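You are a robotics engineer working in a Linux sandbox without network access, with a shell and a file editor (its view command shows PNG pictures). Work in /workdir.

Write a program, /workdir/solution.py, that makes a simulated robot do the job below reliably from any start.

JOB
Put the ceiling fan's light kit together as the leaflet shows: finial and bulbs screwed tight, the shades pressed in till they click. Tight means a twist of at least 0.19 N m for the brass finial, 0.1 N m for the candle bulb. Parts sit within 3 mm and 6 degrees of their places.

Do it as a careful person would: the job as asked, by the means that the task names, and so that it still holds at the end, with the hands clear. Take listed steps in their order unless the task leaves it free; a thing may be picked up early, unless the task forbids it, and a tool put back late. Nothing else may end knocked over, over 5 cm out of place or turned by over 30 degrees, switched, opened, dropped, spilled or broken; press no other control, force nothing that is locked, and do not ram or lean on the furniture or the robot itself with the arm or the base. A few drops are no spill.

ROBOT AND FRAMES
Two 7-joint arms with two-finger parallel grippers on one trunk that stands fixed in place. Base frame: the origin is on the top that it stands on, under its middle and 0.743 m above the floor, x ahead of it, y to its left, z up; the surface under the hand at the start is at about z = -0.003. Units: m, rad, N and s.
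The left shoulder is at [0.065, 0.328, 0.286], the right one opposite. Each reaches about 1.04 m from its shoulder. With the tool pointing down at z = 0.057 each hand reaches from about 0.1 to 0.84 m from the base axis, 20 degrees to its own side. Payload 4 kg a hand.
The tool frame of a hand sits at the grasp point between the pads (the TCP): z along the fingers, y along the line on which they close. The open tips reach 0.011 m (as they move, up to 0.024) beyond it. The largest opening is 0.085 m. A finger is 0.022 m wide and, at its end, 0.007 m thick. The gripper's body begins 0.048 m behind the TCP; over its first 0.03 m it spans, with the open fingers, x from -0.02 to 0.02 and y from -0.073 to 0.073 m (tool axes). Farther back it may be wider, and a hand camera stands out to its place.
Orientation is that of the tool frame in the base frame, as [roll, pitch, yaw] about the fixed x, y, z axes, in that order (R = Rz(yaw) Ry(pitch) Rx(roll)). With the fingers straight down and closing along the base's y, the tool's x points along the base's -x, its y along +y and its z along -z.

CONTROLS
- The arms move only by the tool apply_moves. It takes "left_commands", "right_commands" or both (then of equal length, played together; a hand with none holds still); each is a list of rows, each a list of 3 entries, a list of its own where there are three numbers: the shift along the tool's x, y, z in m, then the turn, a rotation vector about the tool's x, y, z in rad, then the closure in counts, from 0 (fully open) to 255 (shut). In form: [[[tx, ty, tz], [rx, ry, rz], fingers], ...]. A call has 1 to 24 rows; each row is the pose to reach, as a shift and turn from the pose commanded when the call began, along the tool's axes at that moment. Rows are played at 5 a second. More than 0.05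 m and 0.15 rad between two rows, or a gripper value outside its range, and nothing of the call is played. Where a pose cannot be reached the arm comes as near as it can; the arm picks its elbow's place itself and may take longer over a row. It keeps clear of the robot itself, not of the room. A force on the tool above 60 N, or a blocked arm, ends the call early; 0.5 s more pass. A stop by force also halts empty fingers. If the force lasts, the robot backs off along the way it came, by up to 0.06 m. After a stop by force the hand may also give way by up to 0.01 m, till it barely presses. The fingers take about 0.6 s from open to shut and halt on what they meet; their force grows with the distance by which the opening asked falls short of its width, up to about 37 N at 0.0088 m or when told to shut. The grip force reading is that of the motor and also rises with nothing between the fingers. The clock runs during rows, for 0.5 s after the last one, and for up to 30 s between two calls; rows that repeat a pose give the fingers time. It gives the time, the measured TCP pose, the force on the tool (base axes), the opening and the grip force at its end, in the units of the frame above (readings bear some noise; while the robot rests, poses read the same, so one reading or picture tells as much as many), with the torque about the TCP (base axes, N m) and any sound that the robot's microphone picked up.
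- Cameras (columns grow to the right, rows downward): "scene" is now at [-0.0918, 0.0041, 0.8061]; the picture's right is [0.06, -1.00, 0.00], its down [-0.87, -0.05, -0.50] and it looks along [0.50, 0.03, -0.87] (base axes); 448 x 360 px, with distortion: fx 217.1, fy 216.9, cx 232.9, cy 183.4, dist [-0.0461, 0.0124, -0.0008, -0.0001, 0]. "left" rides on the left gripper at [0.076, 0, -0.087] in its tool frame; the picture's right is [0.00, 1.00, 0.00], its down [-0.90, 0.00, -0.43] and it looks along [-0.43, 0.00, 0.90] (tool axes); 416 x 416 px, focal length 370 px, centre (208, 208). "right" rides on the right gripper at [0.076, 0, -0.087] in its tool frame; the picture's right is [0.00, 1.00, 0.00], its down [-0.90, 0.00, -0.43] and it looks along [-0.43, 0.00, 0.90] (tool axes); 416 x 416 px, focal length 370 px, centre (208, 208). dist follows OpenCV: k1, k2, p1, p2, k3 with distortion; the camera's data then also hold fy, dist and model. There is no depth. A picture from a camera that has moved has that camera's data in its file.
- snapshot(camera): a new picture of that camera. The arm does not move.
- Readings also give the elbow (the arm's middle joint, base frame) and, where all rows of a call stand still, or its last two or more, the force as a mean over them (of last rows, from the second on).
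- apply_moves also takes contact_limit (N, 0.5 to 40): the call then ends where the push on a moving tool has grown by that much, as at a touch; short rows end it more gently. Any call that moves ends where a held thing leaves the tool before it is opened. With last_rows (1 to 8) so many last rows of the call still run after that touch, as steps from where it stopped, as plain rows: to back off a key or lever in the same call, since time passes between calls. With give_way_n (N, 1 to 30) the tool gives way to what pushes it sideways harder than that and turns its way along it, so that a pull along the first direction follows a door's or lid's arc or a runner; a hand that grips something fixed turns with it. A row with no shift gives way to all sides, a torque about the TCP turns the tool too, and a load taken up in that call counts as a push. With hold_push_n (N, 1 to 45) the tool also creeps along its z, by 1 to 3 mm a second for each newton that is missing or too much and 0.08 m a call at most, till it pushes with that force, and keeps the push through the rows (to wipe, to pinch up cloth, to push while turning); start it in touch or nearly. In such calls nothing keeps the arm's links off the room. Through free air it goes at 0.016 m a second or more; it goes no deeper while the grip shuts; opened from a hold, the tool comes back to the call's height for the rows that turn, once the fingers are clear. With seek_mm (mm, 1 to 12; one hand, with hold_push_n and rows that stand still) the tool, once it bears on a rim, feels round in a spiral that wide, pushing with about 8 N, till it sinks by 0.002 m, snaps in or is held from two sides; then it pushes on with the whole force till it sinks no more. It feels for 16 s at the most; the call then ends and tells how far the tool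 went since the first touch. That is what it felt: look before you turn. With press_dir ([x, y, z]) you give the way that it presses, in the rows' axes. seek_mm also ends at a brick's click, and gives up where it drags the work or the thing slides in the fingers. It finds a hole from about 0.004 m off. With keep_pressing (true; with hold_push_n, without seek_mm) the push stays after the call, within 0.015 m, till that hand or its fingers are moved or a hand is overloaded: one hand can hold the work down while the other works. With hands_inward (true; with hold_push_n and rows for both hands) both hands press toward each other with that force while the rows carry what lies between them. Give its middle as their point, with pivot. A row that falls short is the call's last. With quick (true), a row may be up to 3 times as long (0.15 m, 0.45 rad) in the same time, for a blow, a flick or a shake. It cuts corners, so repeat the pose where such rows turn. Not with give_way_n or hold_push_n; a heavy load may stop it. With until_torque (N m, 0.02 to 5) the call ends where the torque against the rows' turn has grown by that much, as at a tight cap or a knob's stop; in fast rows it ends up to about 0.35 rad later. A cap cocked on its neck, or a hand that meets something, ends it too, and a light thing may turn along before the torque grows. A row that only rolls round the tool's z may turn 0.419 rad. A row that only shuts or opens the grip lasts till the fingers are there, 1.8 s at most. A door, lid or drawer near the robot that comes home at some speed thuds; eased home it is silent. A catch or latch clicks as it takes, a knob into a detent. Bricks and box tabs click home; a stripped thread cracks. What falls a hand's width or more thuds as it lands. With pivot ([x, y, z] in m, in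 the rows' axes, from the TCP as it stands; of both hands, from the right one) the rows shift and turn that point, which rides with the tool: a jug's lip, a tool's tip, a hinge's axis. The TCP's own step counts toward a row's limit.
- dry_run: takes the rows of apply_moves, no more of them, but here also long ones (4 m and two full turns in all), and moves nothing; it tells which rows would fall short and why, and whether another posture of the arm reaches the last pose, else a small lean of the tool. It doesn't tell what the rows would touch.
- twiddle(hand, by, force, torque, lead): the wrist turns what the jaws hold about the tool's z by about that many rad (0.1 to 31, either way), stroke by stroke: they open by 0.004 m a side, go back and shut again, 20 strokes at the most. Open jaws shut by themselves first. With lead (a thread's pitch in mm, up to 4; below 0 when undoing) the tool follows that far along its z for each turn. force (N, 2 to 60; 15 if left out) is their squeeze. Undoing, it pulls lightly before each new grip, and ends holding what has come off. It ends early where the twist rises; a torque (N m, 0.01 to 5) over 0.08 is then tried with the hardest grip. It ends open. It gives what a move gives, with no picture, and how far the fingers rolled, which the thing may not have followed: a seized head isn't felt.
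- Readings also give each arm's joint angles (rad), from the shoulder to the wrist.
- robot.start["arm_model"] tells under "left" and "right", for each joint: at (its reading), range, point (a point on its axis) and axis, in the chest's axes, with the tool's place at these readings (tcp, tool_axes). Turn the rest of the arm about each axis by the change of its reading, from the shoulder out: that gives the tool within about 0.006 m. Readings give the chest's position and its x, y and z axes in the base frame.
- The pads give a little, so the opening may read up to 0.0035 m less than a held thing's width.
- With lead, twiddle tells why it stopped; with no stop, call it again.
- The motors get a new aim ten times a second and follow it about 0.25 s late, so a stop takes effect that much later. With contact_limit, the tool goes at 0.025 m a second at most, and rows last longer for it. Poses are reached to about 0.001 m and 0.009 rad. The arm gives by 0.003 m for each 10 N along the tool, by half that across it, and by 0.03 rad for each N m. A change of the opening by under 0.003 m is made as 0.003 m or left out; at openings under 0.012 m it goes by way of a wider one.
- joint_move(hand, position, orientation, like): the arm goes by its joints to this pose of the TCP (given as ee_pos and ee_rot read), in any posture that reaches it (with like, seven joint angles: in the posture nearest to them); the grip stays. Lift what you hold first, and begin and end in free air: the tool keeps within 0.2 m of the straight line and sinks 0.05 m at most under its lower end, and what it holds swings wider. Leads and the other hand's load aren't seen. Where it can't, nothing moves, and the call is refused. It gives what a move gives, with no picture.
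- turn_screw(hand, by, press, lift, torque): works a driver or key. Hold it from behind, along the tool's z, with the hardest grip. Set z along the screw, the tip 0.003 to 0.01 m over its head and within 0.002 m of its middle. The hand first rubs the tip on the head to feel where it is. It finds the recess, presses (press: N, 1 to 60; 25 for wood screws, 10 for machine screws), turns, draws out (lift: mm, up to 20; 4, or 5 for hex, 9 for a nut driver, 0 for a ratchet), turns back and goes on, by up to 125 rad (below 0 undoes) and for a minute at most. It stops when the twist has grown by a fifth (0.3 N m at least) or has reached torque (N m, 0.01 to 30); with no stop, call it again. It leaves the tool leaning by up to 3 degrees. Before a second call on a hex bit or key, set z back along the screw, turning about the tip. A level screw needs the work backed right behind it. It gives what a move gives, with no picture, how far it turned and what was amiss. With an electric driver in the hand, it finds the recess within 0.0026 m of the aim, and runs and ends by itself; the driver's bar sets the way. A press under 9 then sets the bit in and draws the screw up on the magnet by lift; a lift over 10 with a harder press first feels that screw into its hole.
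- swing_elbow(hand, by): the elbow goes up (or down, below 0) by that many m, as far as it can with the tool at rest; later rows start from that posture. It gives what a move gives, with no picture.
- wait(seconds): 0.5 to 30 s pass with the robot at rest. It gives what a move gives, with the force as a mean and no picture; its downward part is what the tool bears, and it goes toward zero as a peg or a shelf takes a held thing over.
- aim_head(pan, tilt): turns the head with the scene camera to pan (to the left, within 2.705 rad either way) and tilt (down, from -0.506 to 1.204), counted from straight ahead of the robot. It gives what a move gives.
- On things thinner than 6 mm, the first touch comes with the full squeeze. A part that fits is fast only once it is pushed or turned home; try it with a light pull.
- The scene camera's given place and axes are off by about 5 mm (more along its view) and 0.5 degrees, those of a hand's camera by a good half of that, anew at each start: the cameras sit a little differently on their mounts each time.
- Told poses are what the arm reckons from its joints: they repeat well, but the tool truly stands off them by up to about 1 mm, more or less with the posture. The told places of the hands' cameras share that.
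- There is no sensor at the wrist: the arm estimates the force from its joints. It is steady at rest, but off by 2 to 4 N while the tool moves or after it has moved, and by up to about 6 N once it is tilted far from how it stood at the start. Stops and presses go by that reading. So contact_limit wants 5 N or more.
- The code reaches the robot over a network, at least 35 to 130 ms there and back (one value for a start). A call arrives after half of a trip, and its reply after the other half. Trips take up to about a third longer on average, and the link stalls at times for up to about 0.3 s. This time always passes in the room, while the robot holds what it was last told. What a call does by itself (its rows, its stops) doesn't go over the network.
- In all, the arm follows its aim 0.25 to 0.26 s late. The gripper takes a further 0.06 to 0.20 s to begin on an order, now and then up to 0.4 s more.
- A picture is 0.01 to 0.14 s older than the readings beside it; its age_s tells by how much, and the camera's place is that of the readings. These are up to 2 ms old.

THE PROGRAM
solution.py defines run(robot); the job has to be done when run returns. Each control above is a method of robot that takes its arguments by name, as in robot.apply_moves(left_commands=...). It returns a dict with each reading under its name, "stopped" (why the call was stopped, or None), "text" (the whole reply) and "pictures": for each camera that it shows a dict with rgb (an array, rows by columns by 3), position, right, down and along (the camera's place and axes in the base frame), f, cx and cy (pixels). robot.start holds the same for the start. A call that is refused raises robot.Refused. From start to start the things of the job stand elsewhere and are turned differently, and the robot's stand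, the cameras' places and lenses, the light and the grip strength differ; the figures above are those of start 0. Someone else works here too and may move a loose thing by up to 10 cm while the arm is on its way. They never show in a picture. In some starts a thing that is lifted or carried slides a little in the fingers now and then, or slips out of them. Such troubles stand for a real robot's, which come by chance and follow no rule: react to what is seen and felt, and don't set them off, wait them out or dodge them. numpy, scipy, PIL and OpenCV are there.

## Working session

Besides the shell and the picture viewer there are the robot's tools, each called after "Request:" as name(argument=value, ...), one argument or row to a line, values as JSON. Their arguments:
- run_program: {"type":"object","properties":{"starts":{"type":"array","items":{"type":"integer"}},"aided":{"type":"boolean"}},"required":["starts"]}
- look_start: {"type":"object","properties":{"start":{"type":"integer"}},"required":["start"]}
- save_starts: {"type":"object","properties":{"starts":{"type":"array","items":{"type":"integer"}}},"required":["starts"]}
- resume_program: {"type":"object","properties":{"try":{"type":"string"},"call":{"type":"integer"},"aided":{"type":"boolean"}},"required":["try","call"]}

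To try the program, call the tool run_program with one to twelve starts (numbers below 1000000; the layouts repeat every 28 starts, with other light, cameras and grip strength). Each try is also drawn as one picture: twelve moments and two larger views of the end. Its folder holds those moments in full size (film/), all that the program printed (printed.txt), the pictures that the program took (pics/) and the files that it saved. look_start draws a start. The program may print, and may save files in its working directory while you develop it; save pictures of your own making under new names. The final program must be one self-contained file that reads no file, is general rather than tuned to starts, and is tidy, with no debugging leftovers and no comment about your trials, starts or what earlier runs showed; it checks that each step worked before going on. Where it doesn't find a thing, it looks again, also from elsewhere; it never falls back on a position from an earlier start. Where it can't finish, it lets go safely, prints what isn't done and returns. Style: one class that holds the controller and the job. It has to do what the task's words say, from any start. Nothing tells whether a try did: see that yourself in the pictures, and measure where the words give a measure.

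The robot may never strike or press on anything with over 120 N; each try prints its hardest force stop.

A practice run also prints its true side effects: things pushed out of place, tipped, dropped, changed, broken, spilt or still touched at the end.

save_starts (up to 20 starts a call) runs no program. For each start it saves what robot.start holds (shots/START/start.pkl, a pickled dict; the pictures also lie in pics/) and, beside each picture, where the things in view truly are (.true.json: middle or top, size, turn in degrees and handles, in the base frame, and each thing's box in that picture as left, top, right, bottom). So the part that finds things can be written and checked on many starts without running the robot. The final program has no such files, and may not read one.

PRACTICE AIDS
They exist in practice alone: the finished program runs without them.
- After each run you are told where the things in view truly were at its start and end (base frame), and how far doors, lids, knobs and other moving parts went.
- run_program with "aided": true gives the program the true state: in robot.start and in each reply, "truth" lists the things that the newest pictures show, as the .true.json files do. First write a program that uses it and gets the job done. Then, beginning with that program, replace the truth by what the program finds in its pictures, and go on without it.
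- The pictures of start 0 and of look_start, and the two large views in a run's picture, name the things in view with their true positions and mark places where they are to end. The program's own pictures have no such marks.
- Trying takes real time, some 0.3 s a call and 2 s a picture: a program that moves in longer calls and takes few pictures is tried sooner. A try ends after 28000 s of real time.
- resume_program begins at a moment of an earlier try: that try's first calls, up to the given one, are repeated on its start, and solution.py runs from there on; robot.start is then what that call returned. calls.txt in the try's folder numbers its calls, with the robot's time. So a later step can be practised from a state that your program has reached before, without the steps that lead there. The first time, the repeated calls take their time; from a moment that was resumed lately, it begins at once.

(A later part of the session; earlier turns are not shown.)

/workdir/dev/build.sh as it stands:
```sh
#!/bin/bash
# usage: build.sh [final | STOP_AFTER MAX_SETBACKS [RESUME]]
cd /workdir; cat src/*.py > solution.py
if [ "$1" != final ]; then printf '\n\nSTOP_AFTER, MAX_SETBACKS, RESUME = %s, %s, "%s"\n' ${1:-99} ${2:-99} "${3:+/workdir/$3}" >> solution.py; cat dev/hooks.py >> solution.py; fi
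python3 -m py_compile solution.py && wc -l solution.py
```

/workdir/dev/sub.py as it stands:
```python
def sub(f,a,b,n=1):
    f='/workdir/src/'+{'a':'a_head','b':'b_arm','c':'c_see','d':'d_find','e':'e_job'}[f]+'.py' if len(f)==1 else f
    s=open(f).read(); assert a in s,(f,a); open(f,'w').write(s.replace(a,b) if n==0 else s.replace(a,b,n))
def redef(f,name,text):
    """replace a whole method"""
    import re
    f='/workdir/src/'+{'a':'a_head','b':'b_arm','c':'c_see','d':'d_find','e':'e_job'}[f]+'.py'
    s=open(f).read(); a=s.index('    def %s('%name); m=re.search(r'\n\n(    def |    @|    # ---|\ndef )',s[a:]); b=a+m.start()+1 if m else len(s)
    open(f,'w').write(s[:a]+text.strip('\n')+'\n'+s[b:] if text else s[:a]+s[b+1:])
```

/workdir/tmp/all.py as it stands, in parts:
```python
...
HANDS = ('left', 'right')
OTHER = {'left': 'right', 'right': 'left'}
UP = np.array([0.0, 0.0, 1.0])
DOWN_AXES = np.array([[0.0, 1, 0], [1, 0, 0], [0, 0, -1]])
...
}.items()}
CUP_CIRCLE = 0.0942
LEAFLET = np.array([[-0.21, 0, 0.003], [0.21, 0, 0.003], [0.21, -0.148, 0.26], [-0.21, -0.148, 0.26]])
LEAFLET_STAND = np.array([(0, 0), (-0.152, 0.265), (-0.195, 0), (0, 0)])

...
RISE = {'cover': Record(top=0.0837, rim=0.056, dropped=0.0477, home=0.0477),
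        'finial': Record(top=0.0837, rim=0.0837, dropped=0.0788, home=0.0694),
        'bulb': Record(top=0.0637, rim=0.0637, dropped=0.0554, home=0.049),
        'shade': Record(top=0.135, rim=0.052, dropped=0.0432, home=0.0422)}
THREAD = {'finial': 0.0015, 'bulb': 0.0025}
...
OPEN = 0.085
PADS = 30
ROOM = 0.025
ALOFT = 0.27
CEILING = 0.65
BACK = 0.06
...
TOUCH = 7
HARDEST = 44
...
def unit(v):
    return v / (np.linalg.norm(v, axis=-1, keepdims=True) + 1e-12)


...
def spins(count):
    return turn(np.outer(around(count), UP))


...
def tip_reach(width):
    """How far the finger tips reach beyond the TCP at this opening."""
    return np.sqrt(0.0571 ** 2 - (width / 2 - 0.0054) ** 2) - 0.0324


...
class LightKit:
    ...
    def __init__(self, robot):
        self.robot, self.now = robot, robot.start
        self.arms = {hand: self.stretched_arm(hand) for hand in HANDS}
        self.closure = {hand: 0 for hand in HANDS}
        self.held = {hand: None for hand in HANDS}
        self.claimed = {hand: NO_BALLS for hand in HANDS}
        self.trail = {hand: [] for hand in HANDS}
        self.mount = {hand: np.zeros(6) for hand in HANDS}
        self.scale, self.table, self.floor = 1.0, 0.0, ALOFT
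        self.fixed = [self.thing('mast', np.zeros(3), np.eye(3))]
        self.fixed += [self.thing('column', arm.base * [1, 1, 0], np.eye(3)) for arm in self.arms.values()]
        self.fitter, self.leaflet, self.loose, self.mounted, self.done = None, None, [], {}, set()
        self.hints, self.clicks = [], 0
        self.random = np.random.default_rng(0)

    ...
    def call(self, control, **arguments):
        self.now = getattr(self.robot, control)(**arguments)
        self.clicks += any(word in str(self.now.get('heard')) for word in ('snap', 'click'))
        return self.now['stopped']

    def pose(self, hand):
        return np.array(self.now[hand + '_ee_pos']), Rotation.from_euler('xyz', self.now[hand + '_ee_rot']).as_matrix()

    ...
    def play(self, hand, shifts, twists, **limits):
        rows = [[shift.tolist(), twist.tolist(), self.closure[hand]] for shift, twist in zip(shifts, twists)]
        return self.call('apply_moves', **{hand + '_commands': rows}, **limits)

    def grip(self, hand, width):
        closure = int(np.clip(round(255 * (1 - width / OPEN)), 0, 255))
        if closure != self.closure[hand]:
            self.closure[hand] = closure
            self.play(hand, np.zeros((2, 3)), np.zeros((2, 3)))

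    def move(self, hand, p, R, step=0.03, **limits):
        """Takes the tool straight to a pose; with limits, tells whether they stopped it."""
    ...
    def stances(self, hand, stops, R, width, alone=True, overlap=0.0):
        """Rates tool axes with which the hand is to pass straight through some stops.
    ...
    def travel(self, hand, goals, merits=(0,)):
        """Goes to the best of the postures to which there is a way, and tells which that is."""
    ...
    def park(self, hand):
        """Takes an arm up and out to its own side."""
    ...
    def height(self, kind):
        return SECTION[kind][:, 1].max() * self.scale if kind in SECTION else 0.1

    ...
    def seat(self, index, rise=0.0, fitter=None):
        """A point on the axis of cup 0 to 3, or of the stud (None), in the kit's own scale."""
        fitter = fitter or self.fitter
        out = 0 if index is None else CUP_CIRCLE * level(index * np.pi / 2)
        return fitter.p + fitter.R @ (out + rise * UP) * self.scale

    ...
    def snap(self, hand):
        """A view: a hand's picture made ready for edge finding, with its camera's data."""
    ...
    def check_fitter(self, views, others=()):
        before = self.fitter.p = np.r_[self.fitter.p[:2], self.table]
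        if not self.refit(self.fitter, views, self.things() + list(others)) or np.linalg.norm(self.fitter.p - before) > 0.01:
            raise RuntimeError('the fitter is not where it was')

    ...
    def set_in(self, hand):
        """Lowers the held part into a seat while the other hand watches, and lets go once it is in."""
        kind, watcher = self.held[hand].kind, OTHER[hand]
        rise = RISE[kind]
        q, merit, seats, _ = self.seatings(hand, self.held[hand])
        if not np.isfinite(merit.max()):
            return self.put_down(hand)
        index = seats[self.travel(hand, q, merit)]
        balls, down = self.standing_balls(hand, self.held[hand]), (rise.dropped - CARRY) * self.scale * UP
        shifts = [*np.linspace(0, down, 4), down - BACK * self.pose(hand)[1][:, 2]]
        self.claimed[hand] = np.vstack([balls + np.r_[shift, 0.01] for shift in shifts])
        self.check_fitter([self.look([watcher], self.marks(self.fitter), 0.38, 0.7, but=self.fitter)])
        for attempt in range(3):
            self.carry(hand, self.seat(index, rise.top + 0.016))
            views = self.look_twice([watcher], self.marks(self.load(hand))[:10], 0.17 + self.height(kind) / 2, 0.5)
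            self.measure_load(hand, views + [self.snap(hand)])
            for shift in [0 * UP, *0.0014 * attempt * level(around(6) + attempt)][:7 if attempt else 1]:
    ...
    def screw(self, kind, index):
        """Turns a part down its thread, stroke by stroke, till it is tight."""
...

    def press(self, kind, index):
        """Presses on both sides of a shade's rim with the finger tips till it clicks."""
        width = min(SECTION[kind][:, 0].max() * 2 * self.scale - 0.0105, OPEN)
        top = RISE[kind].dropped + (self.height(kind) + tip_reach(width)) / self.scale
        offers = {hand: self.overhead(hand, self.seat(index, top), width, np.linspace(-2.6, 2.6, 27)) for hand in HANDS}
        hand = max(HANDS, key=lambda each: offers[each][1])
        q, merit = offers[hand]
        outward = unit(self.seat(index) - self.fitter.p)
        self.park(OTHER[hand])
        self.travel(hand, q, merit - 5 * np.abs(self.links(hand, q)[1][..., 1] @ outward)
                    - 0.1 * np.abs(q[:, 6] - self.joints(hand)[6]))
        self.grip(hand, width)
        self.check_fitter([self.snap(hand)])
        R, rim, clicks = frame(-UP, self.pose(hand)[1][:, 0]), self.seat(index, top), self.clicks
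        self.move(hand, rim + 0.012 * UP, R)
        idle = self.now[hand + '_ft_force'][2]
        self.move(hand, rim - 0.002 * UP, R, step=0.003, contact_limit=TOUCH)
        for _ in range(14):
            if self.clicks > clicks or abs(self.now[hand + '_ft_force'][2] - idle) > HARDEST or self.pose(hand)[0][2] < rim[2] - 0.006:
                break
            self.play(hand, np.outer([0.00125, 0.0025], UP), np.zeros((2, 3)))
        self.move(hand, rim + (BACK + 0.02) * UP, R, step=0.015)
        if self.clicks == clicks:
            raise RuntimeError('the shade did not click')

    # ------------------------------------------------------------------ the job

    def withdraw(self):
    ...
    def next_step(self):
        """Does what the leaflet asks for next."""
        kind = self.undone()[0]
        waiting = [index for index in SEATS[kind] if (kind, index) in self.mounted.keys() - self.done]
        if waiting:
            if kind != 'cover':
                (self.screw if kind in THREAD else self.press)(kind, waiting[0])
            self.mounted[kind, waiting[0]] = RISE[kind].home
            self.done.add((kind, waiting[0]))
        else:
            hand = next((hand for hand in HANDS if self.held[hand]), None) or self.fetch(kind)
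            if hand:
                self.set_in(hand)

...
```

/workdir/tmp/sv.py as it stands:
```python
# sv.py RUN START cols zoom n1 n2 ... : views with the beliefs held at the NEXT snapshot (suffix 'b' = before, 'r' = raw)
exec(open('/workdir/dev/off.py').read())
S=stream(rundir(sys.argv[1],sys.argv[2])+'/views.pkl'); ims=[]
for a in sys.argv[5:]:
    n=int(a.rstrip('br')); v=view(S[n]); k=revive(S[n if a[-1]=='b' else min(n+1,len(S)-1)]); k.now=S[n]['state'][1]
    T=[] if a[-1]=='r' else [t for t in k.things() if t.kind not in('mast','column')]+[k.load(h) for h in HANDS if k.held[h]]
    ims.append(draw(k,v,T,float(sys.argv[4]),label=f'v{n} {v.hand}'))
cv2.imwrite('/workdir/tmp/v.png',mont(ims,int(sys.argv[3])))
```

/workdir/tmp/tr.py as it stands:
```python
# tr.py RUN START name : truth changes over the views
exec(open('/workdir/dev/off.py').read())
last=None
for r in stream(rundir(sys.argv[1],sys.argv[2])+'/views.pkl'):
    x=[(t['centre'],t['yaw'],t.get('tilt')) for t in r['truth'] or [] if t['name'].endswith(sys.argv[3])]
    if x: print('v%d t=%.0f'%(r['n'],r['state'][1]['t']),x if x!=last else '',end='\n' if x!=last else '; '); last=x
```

```bash
cd /workdir && cat > tmp/ed.py <<'EOF'
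exec(open('/workdir/dev/sub.py').read())
redef('e','press','''
    def press(self, kind, index):
        """Reaches into a shade, either side of its bulb, and bears on the rim with the knuckles till it clicks."""
        width = 2 * (SHADE_MOUTH * self.scale - KNUCKLE[0])
        rim = RISE[kind].dropped + (self.height(kind) + tip_reach(width)) / self.scale
        outward = unit(self.seat(index) - self.fitter.p)
        axes = spins(24) @ DOWN_AXES
        stops = [self.seat(index, rim) + height * UP for height in (BACK, -KNUCKLE[1] / 2)]
        offers = [(hand, *self.stances(hand, stops, axes, width, overlap=0.005)) for hand in HANDS]
        hand, q, merit = max(offers, key=lambda offer: offer[2].max())
        self.park(OTHER[hand])
        R = axes[self.travel(hand, q, merit + 3 * axes[..., 0] @ outward)]
        self.grip(hand, width)
        self.check_fitter([self.snap(hand)])
        p = self.seat(index, rim)
        self.move(hand, p + 0.02 * UP, R)
        idle, pushed = self.now[hand + '_ft_force'][2], np.zeros(3)
        self.move(hand, p - KNUCKLE[1] * UP, R, step=0.005, contact_limit=2 * TOUCH)
        while not self.clicked and self.now[hand + '_ft_force'][2] - idle < HARDEST and pushed[2] < 0.045:
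            step = np.r_[(p - self.pose(hand)[0])[:2], -0.003] @ R
            self.play(hand, [step / 2, step], np.zeros((2, 3)))
            pushed += step
        self.play(hand, np.linspace(0, -pushed, 5), np.zeros((5, 3)))
        self.move(hand, p + BACK * UP, R, step=0.012)
        if not self.clicked:
            raise RuntimeError('the shade did not click')
''')
sub('e','''            if kind != 'cover':
                (self.screw if kind in THREAD else self.press)(kind, waiting[0])
''','''            if kind in THREAD:
                self.screw(kind, waiting[0])
            elif kind == 'shade' and not self.clicked:
                self.press(kind, waiting[0])
''')
sub('e',"        index = seats[self.travel(hand, q, merit)]\n","        index, self.clicked = seats[self.travel(hand, q, merit)], False\n")
sub('b',"self.clicks += any(","self.clicked |= any(")
sub('a',"self.hints, self.clicks = [], 0","self.hints, self.clicked = [], False")
sub('a',"CUP_CIRCLE = 0.0942\n","CUP_CIRCLE = 0.0942\nSHADE_MOUTH = 0.0396\n")
sub('a',"PADS = 30\n","PADS = 30\nKNUCKLE = (0.019, 0.041)\n")
EOF
python3 tmp/ed.py; dev/build.sh 99 6
```

```text
1355 solution.py
```

Request:
run_program(
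  starts=[0,1,2,7],
  aided=true,
)

```text
start 0: the program ran to its end; ended at 2102 s after 856 calls; force stops 0; side effects: none; picture: runs/038_start0/film.png
truly, at the start (base frame, m): fan light fitter middle [0.435, 0.011, 0.037], turned 92.0 degrees; brass centre cover middle [0.293, 0.255, 0.013], turned 175.0 degrees; brass finial middle [0.177, 0.276, 0.013], turned -175.0 degrees; candle bulb middle [0.205, 0.163, 0.017], turned 116.0 degrees; candle bulb middle [0.247, 0.034, 0.012], turned -147.0 degrees; candle bulb middle [0.22, 0.2, 0.044], turned 175.0 degrees; candle bulb middle [0.248, 0.125, 0.017], turned -142.0 degrees; amber tulip shade middle [0.866, 0.186, 0.042], turned 103.0 degrees; amber tulip shade middle [0.721, 0.211, 0.042], turned 172.0 degrees; amber tulip shade middle [0.838, 0.039, 0.042], turned 129.0 degrees; amber tulip shade middle [0.705, 0.094, 0.042], turned 172.0 degrees; fan light leaflet middle [0.412, -0.238, 0.13], turned 175.0 degrees; bulb board middle [0.252, 0.183, 0.008], turned 175.0 degrees
truly, at the end (base frame, m): fan light fitter middle [0.431, 0.011, 0.037], turned 87.0 degrees; brass centre cover middle [0.432, 0.011, 0.053], turned 155.0 degrees; brass finial middle [0.431, 0.011, 0.08], turned -134.0 degrees; candle bulb middle [0.366, -0.049, 0.084], turned -119.0 degrees; candle bulb middle [0.491, -0.055, 0.084], turned 5.0 degrees; candle bulb middle [0.496, 0.07, 0.084], turned -106.0 degrees; candle bulb middle [0.371, 0.076, 0.084], turned 155.0 degrees; amber tulip shade middle [0.371, 0.076, 0.076], turned -82.0 degrees; amber tulip shade middle [0.491, -0.055, 0.076], turned 124.0 degrees; amber tulip shade middle [0.366, -0.049, 0.076], turned -22.0 degrees;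 amber tulip shade middle [0.496, 0.07, 0.076], turned 94.0 degrees; keep carton short first flap middle [0.397, -0.547, 0.153], turned to 182.5 degrees (shut 0.0, open 190.0); keep carton long front flap middle [0.223, -0.738, 0.203], turned to 132.6 degrees (shut 0.0, open 190.0)
truly, parts that move: keep carton short first flap turns from 0 (shut) to 190 (open) degrees: 182.5 at the start, 182.5 to 182.5 on the way, 182.5 at the end; keep carton long front flap turns from 0 (shut) to 190 (open) degrees: 132.6 at the start, 132.6 to 132.6 on the way, 132.6 at the end
Setback: the fingers did not get round the bulb.
Setback: the fingers did not get round the bulb.
Setback: the fingers did not get round the bulb.
Setback: the fingers did not get round the bulb.
Setback: the fingers did not get round the bulb.
Setback: there is no clear way for the right arm.
The light kit is put together.
t 2102.4 cpu 165 calls 855 pics 184 undone []

start 1: the program ran to its end; ended at 552 s after 176 calls; force stops 0; side effects: none; picture: runs/038_start1/film.png
truly, at the start (base frame, m): fan light fitter middle [0.464, 0.133, 0.039], turned -30.0 degrees; brass centre cover middle [0.249, 0.296, 0.013], turned -175.0 degrees; brass finial middle [0.088, 0.245, 0.008], turned -172.0 degrees; candle bulb middle [0.182, 0.277, 0.018], turned -64.0 degrees; candle bulb middle [0.273, 0.106, 0.018], turned 144.0 degrees; candle bulb middle [0.179, 0.222, 0.047], turned -175.0 degrees; candle bulb middle [0.148, 0.101, 0.018], turned 64.0 degrees; amber tulip shade middle [0.851, 0.328, 0.044], turned 145.0 degrees; amber tulip shade middle [0.684, 0.323, 0.044], turned -70.0 degrees; amber tulip shade middle [0.693, 0.048, 0.039], turned -27.0 degrees; amber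 tulip shade middle [0.713, 0.191, 0.044], turned 98.0 degrees; fan light leaflet middle [0.392, -0.174, 0.128], turned -170.0 degrees; bulb board middle [0.218, 0.21, 0.006], turned -175.0 degrees
truly, at the end (base frame, m): fan light fitter middle [0.464, 0.133, 0.039], turned -30.0 degrees; brass centre cover middle [0.465, 0.133, 0.056], turned 154.0 degrees; brass finial middle [0.088, 0.245, 0.008], turned -172.0 degrees; candle bulb middle [0.193, 0.281, 0.018], turned 20.0 degrees; candle bulb middle [0.278, 0.113, 0.017], turned 62.0 degrees; candle bulb middle [0.179, 0.222, 0.047], turned -175.0 degrees; candle bulb middle [-0.137, 0.275, 0.011], turned 125.0 degrees; amber tulip shade middle [0.851, 0.328, 0.044], turned 145.0 degrees; amber tulip shade middle [0.684, 0.323, 0.044], turned -70.0 degrees; amber tulip shade middle [0.693, 0.048, 0.039], turned -27.0 degrees; amber tulip shade middle [0.713, 0.191, 0.044], turned 98.0 degrees; bulb board middle [0.218, 0.21, 0.006], turned -175.0 degrees
truly, parts that move: keep carton short first flap turns from 0 (shut) to 190 (open) degrees: 155.6 at the start, 155.6 to 155.6 on the way, 155.6 at the end; keep carton long front flap turns from 0 (shut) to 190 (open) degrees: 133.2 at the start, 133.2 to 133.2 on the way, 133.2 at the end; keep carton long rear flap turns from 0 (shut) to 190 (open) degrees: 177.7 at the start, 177.7 to 177.7 on the way, 177.7 at the end
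Setback: there is no clear way for the left arm.
Setback: no hand can get at the finial.
Setback: no hand can get at the finial.
Setback: no hand can get at the finial.
Setback: there is no clear way for the right arm.
Setback: there is no clear way for the right arm.
Setback: there is no clear way for the right arm.
stopped early
t 551.9 cpu 102 calls 176 pics 52 undone ['finial', 'bulb', 'bulb', 'bulb', 'bulb', 'shade', 'shade', 'shade', 'shade']

start 2: the program ran to its end; ended at 1802 s after 711 calls; force stops 0; side effects: none; picture: runs/038_start2/film.png
truly, at the start (base frame, m): fan light fitter middle [0.506, 0.117, 0.041], turned -163.0 degrees; brass centre cover middle [0.297, 0.327, 0.015], turned -177.0 degrees; brass finial middle [0.17, 0.324, 0.016], turned 137.0 degrees; candle bulb middle [0.282, 0.226, 0.02], turned 114.0 degrees; candle bulb middle [0.313, 0.121, 0.02], turned 9.0 degrees; candle bulb middle [0.235, 0.314, 0.02], turned -48.0 degrees; candle bulb middle [0.189, 0.158, 0.02], turned 167.0 degrees; amber tulip shade middle [0.852, 0.353, 0.047], turned 173.0 degrees; amber tulip shade middle [0.718, 0.301, 0.047], turned -175.0 degrees; amber tulip shade middle [0.86, 0.181, 0.047], turned -175.0 degrees; amber tulip shade middle [0.739, 0.125, 0.047], turned -174.0 degrees; fan light leaflet middle [0.62, -0.144, 0.131], turned -179.0 degrees; bulb board middle [0.265, 0.243, 0.009], turned -177.0 degrees
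truly, at the end (base frame, m): fan light fitter middle [0.499, 0.126, 0.041], turned -170.0 degrees; brass centre cover middle [0.499, 0.126, 0.058], turned 147.0 degrees; brass finial middle [0.499, 0.126, 0.088], turned -104.0 degrees; candle bulb middle [0.42, 0.182, 0.093], turned 160.0 degrees; candle bulb middle [0.578, 0.071, 0.093], turned 69.0 degrees; candle bulb middle [0.444, 0.047, 0.093], turned 123.0 degrees; candle bulb middle [0.555, 0.205, 0.093], turned 136.0 degrees; amber tulip shade middle [0.42, 0.182, 0.084], turned 36.0 degrees; amber tulip shade middle [0.578, 0.071, 0.084], turned 80.0 degrees; amber tulip shade middle [0.444, 0.047, 0.084], turned 45.0 degrees; amber tulip shade middle [0.555, 0.205, 0.084], turned -113.0 degrees; keep carton long front flap middle [0.325, -0.679, 0.197], turned to 143.6 degrees (shut 0.0, open 190.0); keep carton short first flap middle [0.485, -0.467, 0.152], turned to 185.8 degrees (shut 0.0, open 190.0)
truly, parts that move: keep carton short first flap turns from 0 (shut) to 190 (open) degrees: 185.8 at the start, 185.8 to 185.8 on the way, 185.8 at the end; keep carton long front flap turns from 0 (shut) to 190 (open) degrees: 143.6 at the start, 143.6 to 143.6 on the way, 143.6 at the end; keep carton long rear flap turns from 0 (shut) to 190 (open) degrees: 183.2 at the start, 183.2 to 183.2 on the way, 183.2 at the end
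Setback: the fitter is not where it was.
The light kit is put together.
t 1801.6 cpu 133 calls 710 pics 144 undone []

start 7: the program ran to its end; ended at 1644 s after 683 calls; force stops 0; side effects: none; picture: runs/038_start7/film.png
truly, at the start (base frame, m): fan light fitter middle [0.528, 0.113, 0.034], turned -94.0 degrees; brass centre cover middle [0.305, 0.333, 0.008], turned 178.0 degrees; brass finial middle [0.188, 0.317, 0.01], turned -40.0 degrees; candle bulb middle [0.276, 0.242, 0.013], turned 129.0 degrees; candle bulb middle [0.316, 0.152, 0.013], turned 56.0 degrees; candle bulb middle [0.199, 0.258, 0.013], turned 52.0 degrees; candle bulb middle [0.232, 0.16, 0.013], turned 118.0 degrees; amber tulip shade middle [0.895, 0.397, 0.039], turned -99.0 degrees; amber tulip shade middle [0.762, 0.348, 0.039], turned 66.0 degrees; amber tulip shade middle [0.855, 0.213, 0.039], turned -177.0 degrees; amber tulip shade middle [0.735, 0.186, 0.039], turned 10.0 degrees; fan light leaflet middle [0.555, -0.147, 0.124], turned -171.0 degrees; bulb board middle [0.265, 0.253, 0.002], turned 178.0 degrees
truly, at the end (base frame, m): fan light fitter middle [0.519, 0.113, 0.034], turned -102.0 degrees; brass centre cover middle [0.519, 0.113, 0.051], turned 143.0 degrees; brass finial middle [0.519, 0.113, 0.08], turned 175.0 degrees; candle bulb middle [0.467, 0.193, 0.086], turned -122.0 degrees; candle bulb middle [0.599, 0.165, 0.086], turned -55.0 degrees; candle bulb middle [0.438, 0.06, 0.086], turned -40.0 degrees; candle bulb middle [0.571, 0.032, 0.086], turned -30.0 degrees; amber tulip shade middle [0.438, 0.06, 0.077], turned 138.0 degrees; amber tulip shade middle [0.467, 0.193, 0.077], turned -68.0 degrees; amber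 tulip shade middle [0.571, 0.032, 0.077], turned 79.0 degrees; amber tulip shade middle [0.599, 0.165, 0.077], turned -34.0 degrees; keep carton long front flap middle [0.357, -0.671, 0.15], turned to 179.2 degrees (shut 0.0, open 190.0); keep carton short first flap middle [0.516, -0.463, 0.144], turned to 180.5 degrees (shut 0.0, open 190.0)
truly, parts that move: keep carton short first flap turns from 0 (shut) to 190 (open) degrees: 180.5 at the start, 180.5 to 180.5 on the way, 180.5 at the end; keep carton long front flap turns from 0 (shut) to 190 (open) degrees: 179.2 at the start, 179.2 to 179.2 on the way, 179.2 at the end; keep carton long rear flap turns from 0 (shut) to 190 (open) degrees: 163.7 at the start, 163.7 to 163.7 on the way, 163.7 at the end
Setback: the bulb is not tight.
The light kit is put together.
t 1643.5 cpu 117 calls 679 pics 136 undone []
```

```bash
cd /workdir && mkdir -p bak && cat src/*.py > bak/v038.py && cat > tmp/t.sh <<'EOF'
#!/bin/bash
# t.sh RUN START FROM_T TO_T [grep -v pattern] : compact trace between two robot times
f=$(printf '/workdir/runs/%03d_start%s/trace.txt' $1 $2)
awk -v a=$3 -v b=$4 '$1>=a && $1<=b' $f | grep -v "${5:-#[0-9]* joint}" | sed 's/stopped in row/row/; s/; the commanded.*one *//; s/; the commanded.*//; s/  */ /g' | cut -c1-${W:-190}
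EOF
chmod +x tmp/t.sh; tmp/t.sh 38 1 95 560 '#[0-9]* joint\|apply\|off \|has_dr\|gauge\|found no\|holder\|withdraw\|let_go\|refit <fitter' | head -120
```

```text
 97.7 16 snap left v10 [0.319 0.158 0.449] [-0.25 0.09 -0.96]
 102.7 16 snap left v11 [-0.024 0.128 0.404] [ 0.47 0.15 -0.87]
 102.7 17 found <cover [0.249 0.2953 0.0141] [ 0.02 -0.03 1. ] 0.83 err[ 0. 0.7 -1.1]>
 102.7 22 found <bulb [0.2733 0.1063 0.0187] [ 0.79 -0.6 0.1 ] 0.72 err[-0.3 -0.3 -0.7]>
 102.7 22 found <bulb [0.1488 0.1011 0.0177] [-0.42 -0.9 0.1 ] 0.70 err[-0.8 -0.1 0.3]>
 102.7 22 found <bulb [0.1801 0.2211 0.049 ] [0.01 0.02 1. ] 0.69 err[-1.1 0.9 -2. ]>
 102.7 22 found <bulb [0.1782 0.2858 0.0201] [ 0.37 -0.91 0.18] 0.51 err[ 3.8 -8.8 -2.1]>
 102.7 25 found <finial [0.0884 0.2433 0.0088] [-0.15 0.99 0.01] 0.58 err[-0.4 1.7 -0.8]>
 121.1 25 snap left v12 [0.698 0.272 0.449] [ 0.22 -0.16 -0.96]
 125.1 25 snap left v13 [ 0.728 -0.024 0.403] [ 0.15 0.47 -0.87]
 125.1 28 found <shade [0.7137 0.1912 0.0448] [-0. 0.01 1. ] 0.87 err[-0.7 -0.2 -0.8]>
 125.1 28 found <shade [0.685 0.3234 0.0447] [-0. -0. 1.] 0.82 err[-1. -0.4 -0.7]>
 125.1 28 found <shade [0.6933 0.0484 0.0391] [-0. -0. 1.] 0.79 err[-0.3 -0.4 -0.1]>
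 125.1 28 found <shade [0.8519 0.3286 0.0444] [-0. 0. 1.] 0.74 err[-0.9 -0.6 -0.4]>
 131.0 28 STEP at call 41 scale 1.034 table -0.0047
 131.0 28 >fetch cover
 131.0 28 plan <cover [0.249 0.2953 0.0141] [ 0.02 -0.03 1. ] 0.83 err[ 0. 0.7 -1.1]> -> plan(16.6 right direct=True z=[-0.02 0.03 -1. ] lean=0)
 137.4 28 snap right v14 [0.325 0.242 0.179] [-0.4 0.29 -0.87]
 144.5 28 snap right v15 [0.171 0.352 0.179] [ 0.4 -0.29 -0.87]
 144.5 28 refit <cover [0.2487 0.2957 0.0135] [ 0.03 -0.02 1. ] 0.80 err[ 0.3 0.3 -0.5]> [v14 v15] True
 144.5 28 refit <bulb [0.1785 0.2861 0.0193] [ 0.47 -0.86 0.2 ] 0.50 err[ 3.5 -9.1 -1.3]> [v14 v15] True
 144.5 29 refit <cover [0.2487 0.2957 0.0135] [ 0.03 -0.02 1. ] 0.80 err[ 0.3 0.3 -0.5]> [v14 v15] True
 144.5 29 plan <cover [0.2487 0.2957 0.0135] [ 0.03 -0.02 1. ] 0.80 err[ 0.3 0.3 -0.5]> -> plan(18.2 right direct=True z=[-0.03 0.02 -1. ] lean=0)
 148.2 29 snap right v16 [0.199 0.347 0.185] [ 0.28 -0.29 -0.92]
 148.2 29 refit <cover [0.2488 0.2958 0.0133] [ 0.02 -0.02 1. ] 0.79 err[ 0.2 0.2 -0.3]> [v14 v15 v16] True
 154.3 29 fetch cover -> right
 154.3 29 >set_in right
 159.6 30 snap left v17 [0.548 0.383 0.331] [-0.22 -0.66 -0.72]
 163.9 31 snap left v18 [0.551 0.396 0.191] [-0.29 -0.91 -0.3 ]
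 179.9 34 snap left v19 [0.214 0.133 0.254] [ 0.86 0. -0.52]
 179.9 34 snap right v20 [0.445 0.207 0.218] [ 0.11 -0.42 -0.9 ]
 179.9 35 refit <cover [0.4636 0.1337 0.1092] [-0.01 0.02 1. ] 0.66 err[ 0.4 -0.7 -0.2]> [v18 v19 v20] True
 179.9 36 measure_load right [v18 v19 v20] -> <cover [0.4635 0.1337 0.1091] [-0.01 0.02 1. ] 0.66 err[ 0.5 -0.7 -0.1]>
 186.7 36 snap left v21 [0.214 0.133 0.254] [ 0.86 0. -0.52]
 189.6 36 snap left v22 [0.213 0.133 0.254] [ 0.86 0. -0.52]
 189.6 36 STEP at call 73 scale 1.034 table -0.0047
 189.6 36 STEP at call 73 scale 1.034 table -0.0047
 189.6 36 >fetch finial
 189.6 36 plan <finial [0.0884 0.2433 0.0088] [-0.15 0.99 0.01] 0.58 err[-0.4 1.7 -0.8]> -> noplan
 200.2 36 snap left v23 [0.087 0.104 0.151] [ 0. 0.7 -0.72]
 216.7 37 snap left v24 [0.228 0.343 0.187] [-0.56 -0.41 -0.72]
 216.7 37 refit <finial [0.0876 0.2443 0.009 ] [-0.13 0.99 0.02] 0.68 err[ 0.4 0.7 -1. ]> [v23 v24] True
 216.7 37 refit <finial [0.0877 0.2442 0.0092] [-0.15 0.99 -0.05] 0.69 err[ 0.3 0.8 -1.2]> [v23 v24] True
 216.7 37 plan <finial [0.0877 0.2442 0.0092] [-0.15 0.99 -0.05] 0.69 err[ 0.3 0.8 -1.2]> -> plan(-34.5 left direct=False z=[ 0.58 0.48 -0.66] lean=115)
 218.8 46 !fetch RuntimeError('there is no clear way for the left arm')
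 218.8 46 >take_stock
 247.2 46 snap left v25 [0.366 0.202 0.492] [ 0.22 -0.16 -0.96]
 255.4 46 snap left v26 [ 0.464 -0.092 0.448] [-0. 0.5 -0.87]
 260.5 47 STEP at call 91 scale 1.034 table -0.0047
 260.5 47 >fetch finial
 260.5 47 plan <finial [0.0877 0.2442 0.0092] [-0.15 0.99 -0.05] 0.69 err[ 0.3 0.8 -1.2]> -> plan(-34.9 left direct=False z=[ 0.58 0.48 -0.66] lean=115)
 270.4 47 snap left v27 [0.086 0.106 0.152] [ 0. 0.7 -0.72]
 286.4 47 snap left v28 [0.227 0.345 0.188] [-0.56 -0.41 -0.72]
 286.4 47 refit <finial [0.0876 0.2445 0.0088] [-0.13 0.99 0.02] 0.70 err[ 0.4 0.5 -0.8]> [v27 v28] True
 286.4 47 refit <finial [0.0876 0.2445 0.0088] [-0.13 0.99 0.02] 0.70 err[ 0.4 0.5 -0.8]> [v27 v28] True
 286.4 48 plan <finial [0.0876 0.2445 0.0088] [-0.13 0.99 0.02] 0.70 err[ 0.4 0.5 -0.8]> -> noplan
 286.4 48 !fetch RuntimeError('no hand can get at the finial')
 286.4 48 >take_stock
 296.5 48 snap right v29 [0.536 0.038 0.491] [-0.16 0.22 -0.96]
 300.3 48 snap right v30 [0.283 0.266 0.447] [ 0.4 -0.3 -0.87]
 306.9 48 STEP at call 106 scale 1.034 table -0.0047
 306.9 48 >fetch finial
 306.9 48 >search [finial] [..]
 317.6 48 snap left v31 [0.192 0.15 0.449] [-0.22 0.16 -0.96]
 324.2 48 snap left v32 [-0.145 0.228 0.403] [ 0.5 -0. -0.87]
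 324.2 48 refit <bulb [0.2778 0.1129 0.0196] [ 0.84 -0.53 0.09] 0.67 err[ 0.2 0.1 -2.6]> [v31 v32] True
 324.2 48 refit <bulb [0.1488 0.1011 0.0177] [-0.42 -0.9 0.1 ] 0.70 err[ 30.2 120.9 29.3]> [v31 v32] False
 324.2 48 refit <bulb [0.1789 0.2216 0.0499] [ 0.03 -0. 1. ] 0.67 err[ 0.1 0.4 -2.9]> [v31 v32] True
 324.2 48 refit <bulb [0.1785 0.2861 0.0193] [ 0.47 -0.86 0.2 ] 0.50 err[14.5 -5.1 -1.3]> [v31 v32] False
 324.2 52 found <bulb [0.1925 0.2793 0.0208] [-0.41 0.9 0.13] 0.70 err[ 0.5 1.7 -2.8]>
 324.2 52 found <bulb [-0.1346 0.2739 0.0127] [-0.81 -0.59 0.09] 0.68 err[-2.4 1.1 -1.7]>
 324.2 55 found <finial [0.0882 0.2434 0.0098] [-0.19 0.98 0.03] 0.60 err[-0.2 1.6 -1.8]>
 340.5 55 plan <finial [0.0882 0.2434 0.0098] [-0.19 0.98 0.03] 0.60 err[-0.2 1.6 -1.8]> -> plan(-21.8 right direct=False z=[-0.5 -0.07 -0.86] lean=90)
 350.4 55 snap right v33 [0.055 0.15 0.181] [ 0.16 0.47 -0.87]
 360.8 55 snap right v34 [0.219 0.201 0.15 ] [-0.66 0.22 -0.72]
 360.8 55 refit <finial [0.0875 0.2452 0.0068] [-0.14 0.99 0.01] 0.65 err[ 0.5 -0.2 1.2]> [v33 v34] True
 360.8 55 refit <finial [0.0875 0.2452 0.0067] [-0.14 0.99 0.01] 0.65 err[ 0.5 -0.2 1.3]> [v33 v34] True
 360.8 56 plan <finial [0.0875 0.2452 0.0067] [-0.14 0.99 0.01] 0.65 err[ 0.5 -0.2 1.3]> -> noplan
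 360.8 56 !fetch RuntimeError('no hand can get at the finial')
 360.8 56 >take_stock
 375.2 56 snap left v35 [0.349 0.093 0.492] [ 0.26 0.08 -0.96]
 380.0 56 snap left v36 [0.597 0.313 0.45 ] [-0.29 -0.4 -0.87]
 382.5 56 STEP at call 129 scale 1.034 table -0.0047
 382.5 56 >fetch finial
 382.5 56 >search [finial] [..]
 388.3 56 snap left v37 [-0.014 0.153 0.449] [ 0.22 0.16 -0.96]
 393.4 56 snap left v38 [0.402 0.328 0.332] [-0.66 -0.22 -0.72]
 393.4 56 refit <bulb [0.2776 0.1136 0.0166] [ 0.84 -0.54 0.03] 0.61 err[ 0.4 -0.6 0.4]> [v37 v38] True
 393.4 56 refit <bulb [0.18 0.2226 0.0474] [-0.01 0.01 1. ] 0.70 err[-1. -0.6 -0.4]> [v37 v38] True
 393.4 56 refit <bulb [0.1936 0.2809 0.019 ] [-0.4 0.91 0.07] 0.72 err[-0.6 0.1 -1. ]> [v37 v38] True
 402.4 59 snap left v39 [0.232 0.22 0.449] [-0.16 0.22 -0.96]
 406.9 59 snap left v40 [0.232 0.547 0.403] [-0.15 -0.48 -0.87]
 406.9 59 refit <bulb [0.1802 0.2231 0.0492] [-0.02 -0.01 1. ] 0.67 err[-1.2 -1.1 -2.2]> [v39 v40] True
 406.9 59 refit <bulb [0.1931 0.282 0.0201] [-0.39 0.92 0.01] 0.67 err[-0.1 -1. -2.1]> [v39 v40] True
 406.9 62 found <finial [0.088 0.2452 0.0098] [-0.11 0.99 0.05] 0.51 err[-0. -0.2 -1.8]>
 411.5 62 plan <finial [0.088 0.2452 0.0098] [-0.11 0.99 0.05] 0.51 err[-0. -0.2 -1.8]> -> plan(-34.9 left direct=False z=[ 0.59 0.52 -0.62] lean=115)
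 421.3 62 snap left v41 [0.086 0.107 0.152] [ 0. 0.69 -0.72]
 438.0 62 snap left v42 [0.228 0.346 0.188] [-0.56 -0.41 -0.72]
 438.0 62 refit <finial [0.0876 0.2445 0.0088] [-0.13 0.99 0.01] 0.68 err[ 0.4 0.5 -0.8]> [v41 v42] True
 438.0 62 refit <finial [0.0876 0.2445 0.0088] [-0.13 0.99 0.01] 0.69 err[ 0.4 0.5 -0.8]> [v41 v42] True
 438.0 63 plan <finial [0.0876 0.2445 0.0088] [-0.13 0.99 0.01] 0.69 err[ 0.4 0.5 -0.8]> -> noplan
 438.0 63 !fetch RuntimeError('no hand can get at the finial')
 438.0 63 >take_stock
 451.1 63 snap left v43 [0.563 0.202 0.492] [-0.22 -0.16 -0.96]
 455.8 63 snap left v44 [ 0.281 -0. 0.448] [ 0.4 0.29 -0.87]
 460.4 63 STEP at call 153 scale 1.034 table -0.0047
 460.4 63 >fetch finial
 460.4 63 >search [finial] [..]
 473.4 63 snap right v45 [0.088 0.102 0.449] [ 0. 0.27 -0.96]
 473.4 75 !search RuntimeError('there is no clear way for the right arm')
 473.4 75 !fetch RuntimeError('there is no clear way for the right arm')
 473.4 75 >take_stock
 494.6 75 snap left v46 [0.394 0.229 0.492] [ 0.16 -0.22 -0.96]
 503.5 75 snap left v47 [ 0.464 -0.092 0.448] [ 0. 0.5 -0.87]
 508.5 76 STEP at call 163 scale 1.034 table -0.0047
 508.5 76 >fetch finial
 508.5 76 >search [finial] [..]
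 515.3 76 snap right v48 [0.088 0.103 0.448] [ 0. 0.26 -0.96]
 515.3 88 !search RuntimeError('there is no clear way for the right arm')
 515.3 88 !fetch RuntimeError('there is no clear way for the right arm')
```

View /workdir/runs/038_start1/film.png

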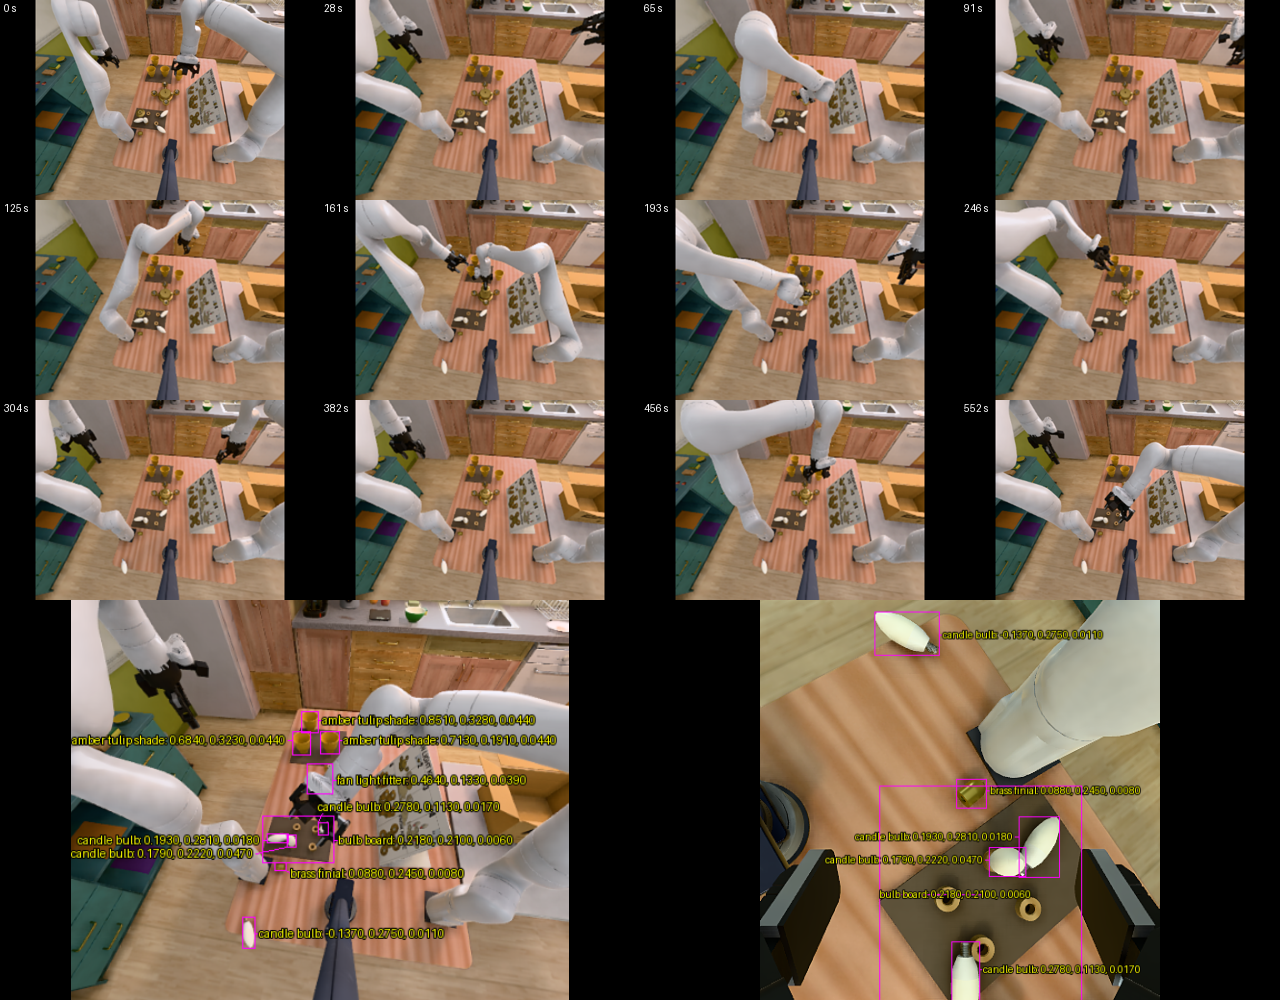

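```bash
cd /workdir && python3 tmp/tr.py 38 1 bulb | cut -c1-260 | head -9; echo; python3 tmp/tr.py 38 1 "bulb board" | cut -c1-200 | head -4; echo; tmp/t.sh 38 1 131 160 'refit\|plan'; python3 tmp/sv.py 38 1 3 1.2 10 14r 15r 23r 33r 34r
```

```text
v0 t=16 [([0.182, 0.277, 0.018], -64.0, 87), ([0.273, 0.106, 0.018], 144.0, 87), ([0.179, 0.222, 0.047], -175.0, 0), ([0.148, 0.101, 0.018], 64.0, 87)]
v1 t=19 ; v2 t=28 ; v3 t=34 ; v4 t=57 ; v5 t=60 ; v6 t=65 ; v7 t=77 ; v8 t=83 ; v9 t=87 ; v10 t=98 ; v11 t=103 ; v12 t=121 ; v13 t=125 ; v14 t=137 ; v15 t=144 ; v16 t=148 ; v17 t=160 [([0.193, 0.281, 0.018], 20.0, 87), ([0.278, 0.113, 0.017], 62.0, 87), ([0.17
v18 t=164 ; v19 t=180 ; v20 t=180 ; v21 t=187 ; v22 t=190 ; v23 t=200 ; v24 t=217 ; v25 t=247 ; v26 t=255 ; v27 t=270 ; v28 t=286 ; v29 t=296 ; v30 t=300 ; v31 t=318 ; v32 t=324 ; v33 t=350 ; v34 t=361 ; v35 t=375 ; v36 t=380 ; v37 t=388 ; v38 t=393 ; v39 t=40

v4 t=57 [([0.218, 0.21, 0.006], -175.0, 0)]
v5 t=60 ; v6 t=65 ; v8 t=83 ; v9 t=87 ; v10 t=98 ; v11 t=103 ; v14 t=137 ; v15 t=144 ; v16 t=148 ; v17 t=160 ; v18 t=164 ; v19 t=180 ; v20 t=180 ; v21 t=187 ; v22 t=190 ; v23 t=200 ; v24 t=217 ; v25 t

 131.0 28 #41 joint l [0.3258, 0.4918, 0.4521] dq 0.03 q[-0.52 -0.1 0.03 1.5 0. 1.6 0.36] 
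 131.0 28 STEP at call 41 scale 1.034 table -0.0047
 131.0 28 >fetch cover
 134.4 28 #42 joint r [0.4854, -0.0629, 0.2996] dq 0.04 q[ 0.15 0.38 -0.03 1.63 -0.73 1.15 1.58] 
 137.4 28 #43 joint r [0.275, 0.2437, 0.0757] dq 0.04 q[ 0.84 0.87 -0.04 1.76 -1.48 0.7 1.78] 
 137.4 28 snap right v14 [0.325 0.242 0.179] [-0.4 0.29 -0.87]
 140.8 28 #45 joint r [0.2347, 0.4512, 0.0855] dq 0.05 q[ 1.18 1.08 0.01 1.07 -0.93 0.61 0.96] 
 144.5 28 #46 joint r [0.2375, 0.3032, 0.0983] dq 0.02 q[ 1.32 1.05 -0.02 0.81 0.08 1.31 1.16] 
 144.5 28 snap right v15 [0.171 0.352 0.179] [ 0.4 -0.29 -0.87]
 144.5 29 found no holder
 147.1 29 #48 apply r [0.2375, 0.3031, 0.0981] F[2.1, 0.3, -1.8] M-0.22 w0.0437 rows2 
 148.2 29 #49 joint r [0.249, 0.2946, 0.0954] dq 0.04 q[ 1.24 1. -0.04 0.92 0. 1.21 1.09] 
 148.2 29 snap right v16 [0.199 0.347 0.185] [ 0.28 -0.29 -0.92]
 149.3 29 #51 apply r [0.251, 0.2944, 0.066] F[-1.3, -0.7, -0.7] M-0.15 w0.0437 rows1 
 149.3 29 off [ 1. -0.1 0.5]
 151.3 29 #52 apply r [0.2494, 0.2947, 0.0349] F[-0.5, -0.9, -1.1] M-0.1 w0.0437 rows7 
 151.3 29 off [ 0.1 -0.5 -0.7]
 152.7 29 #53 apply r [0.2496, 0.2948, 0.0353] F[-0.4, -0.9, -0.9] M-0.1 w0.0353 rows2 
 154.3 29 #54 apply r [0.2488, 0.2945, 0.095] F[0.1, -0.1, -1.1] M-0.15 w0.0353 rows5 
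 154.3 29 off [-0.8 -0.3 -0.3]
 154.3 29 fetch cover -> right
 154.3 29 >set_in right
 156.3 29 #55 joint r [0.4636, 0.1334, 0.199] dq 0.02 q[ 0.84 0.82 -0.02 0.96 0.02 1.36 0.97] 
 159.6 30 #56 joint l [0.4938, 0.307, 0.2608] dq 0.01 q[-0.4 0.34 -0.01 1.82 -0.72 1.13 0.4 ] 
 159.6 30 snap left v17 [0.548 0.383 0.331] [-0.22 -0.66 -0.72]
```

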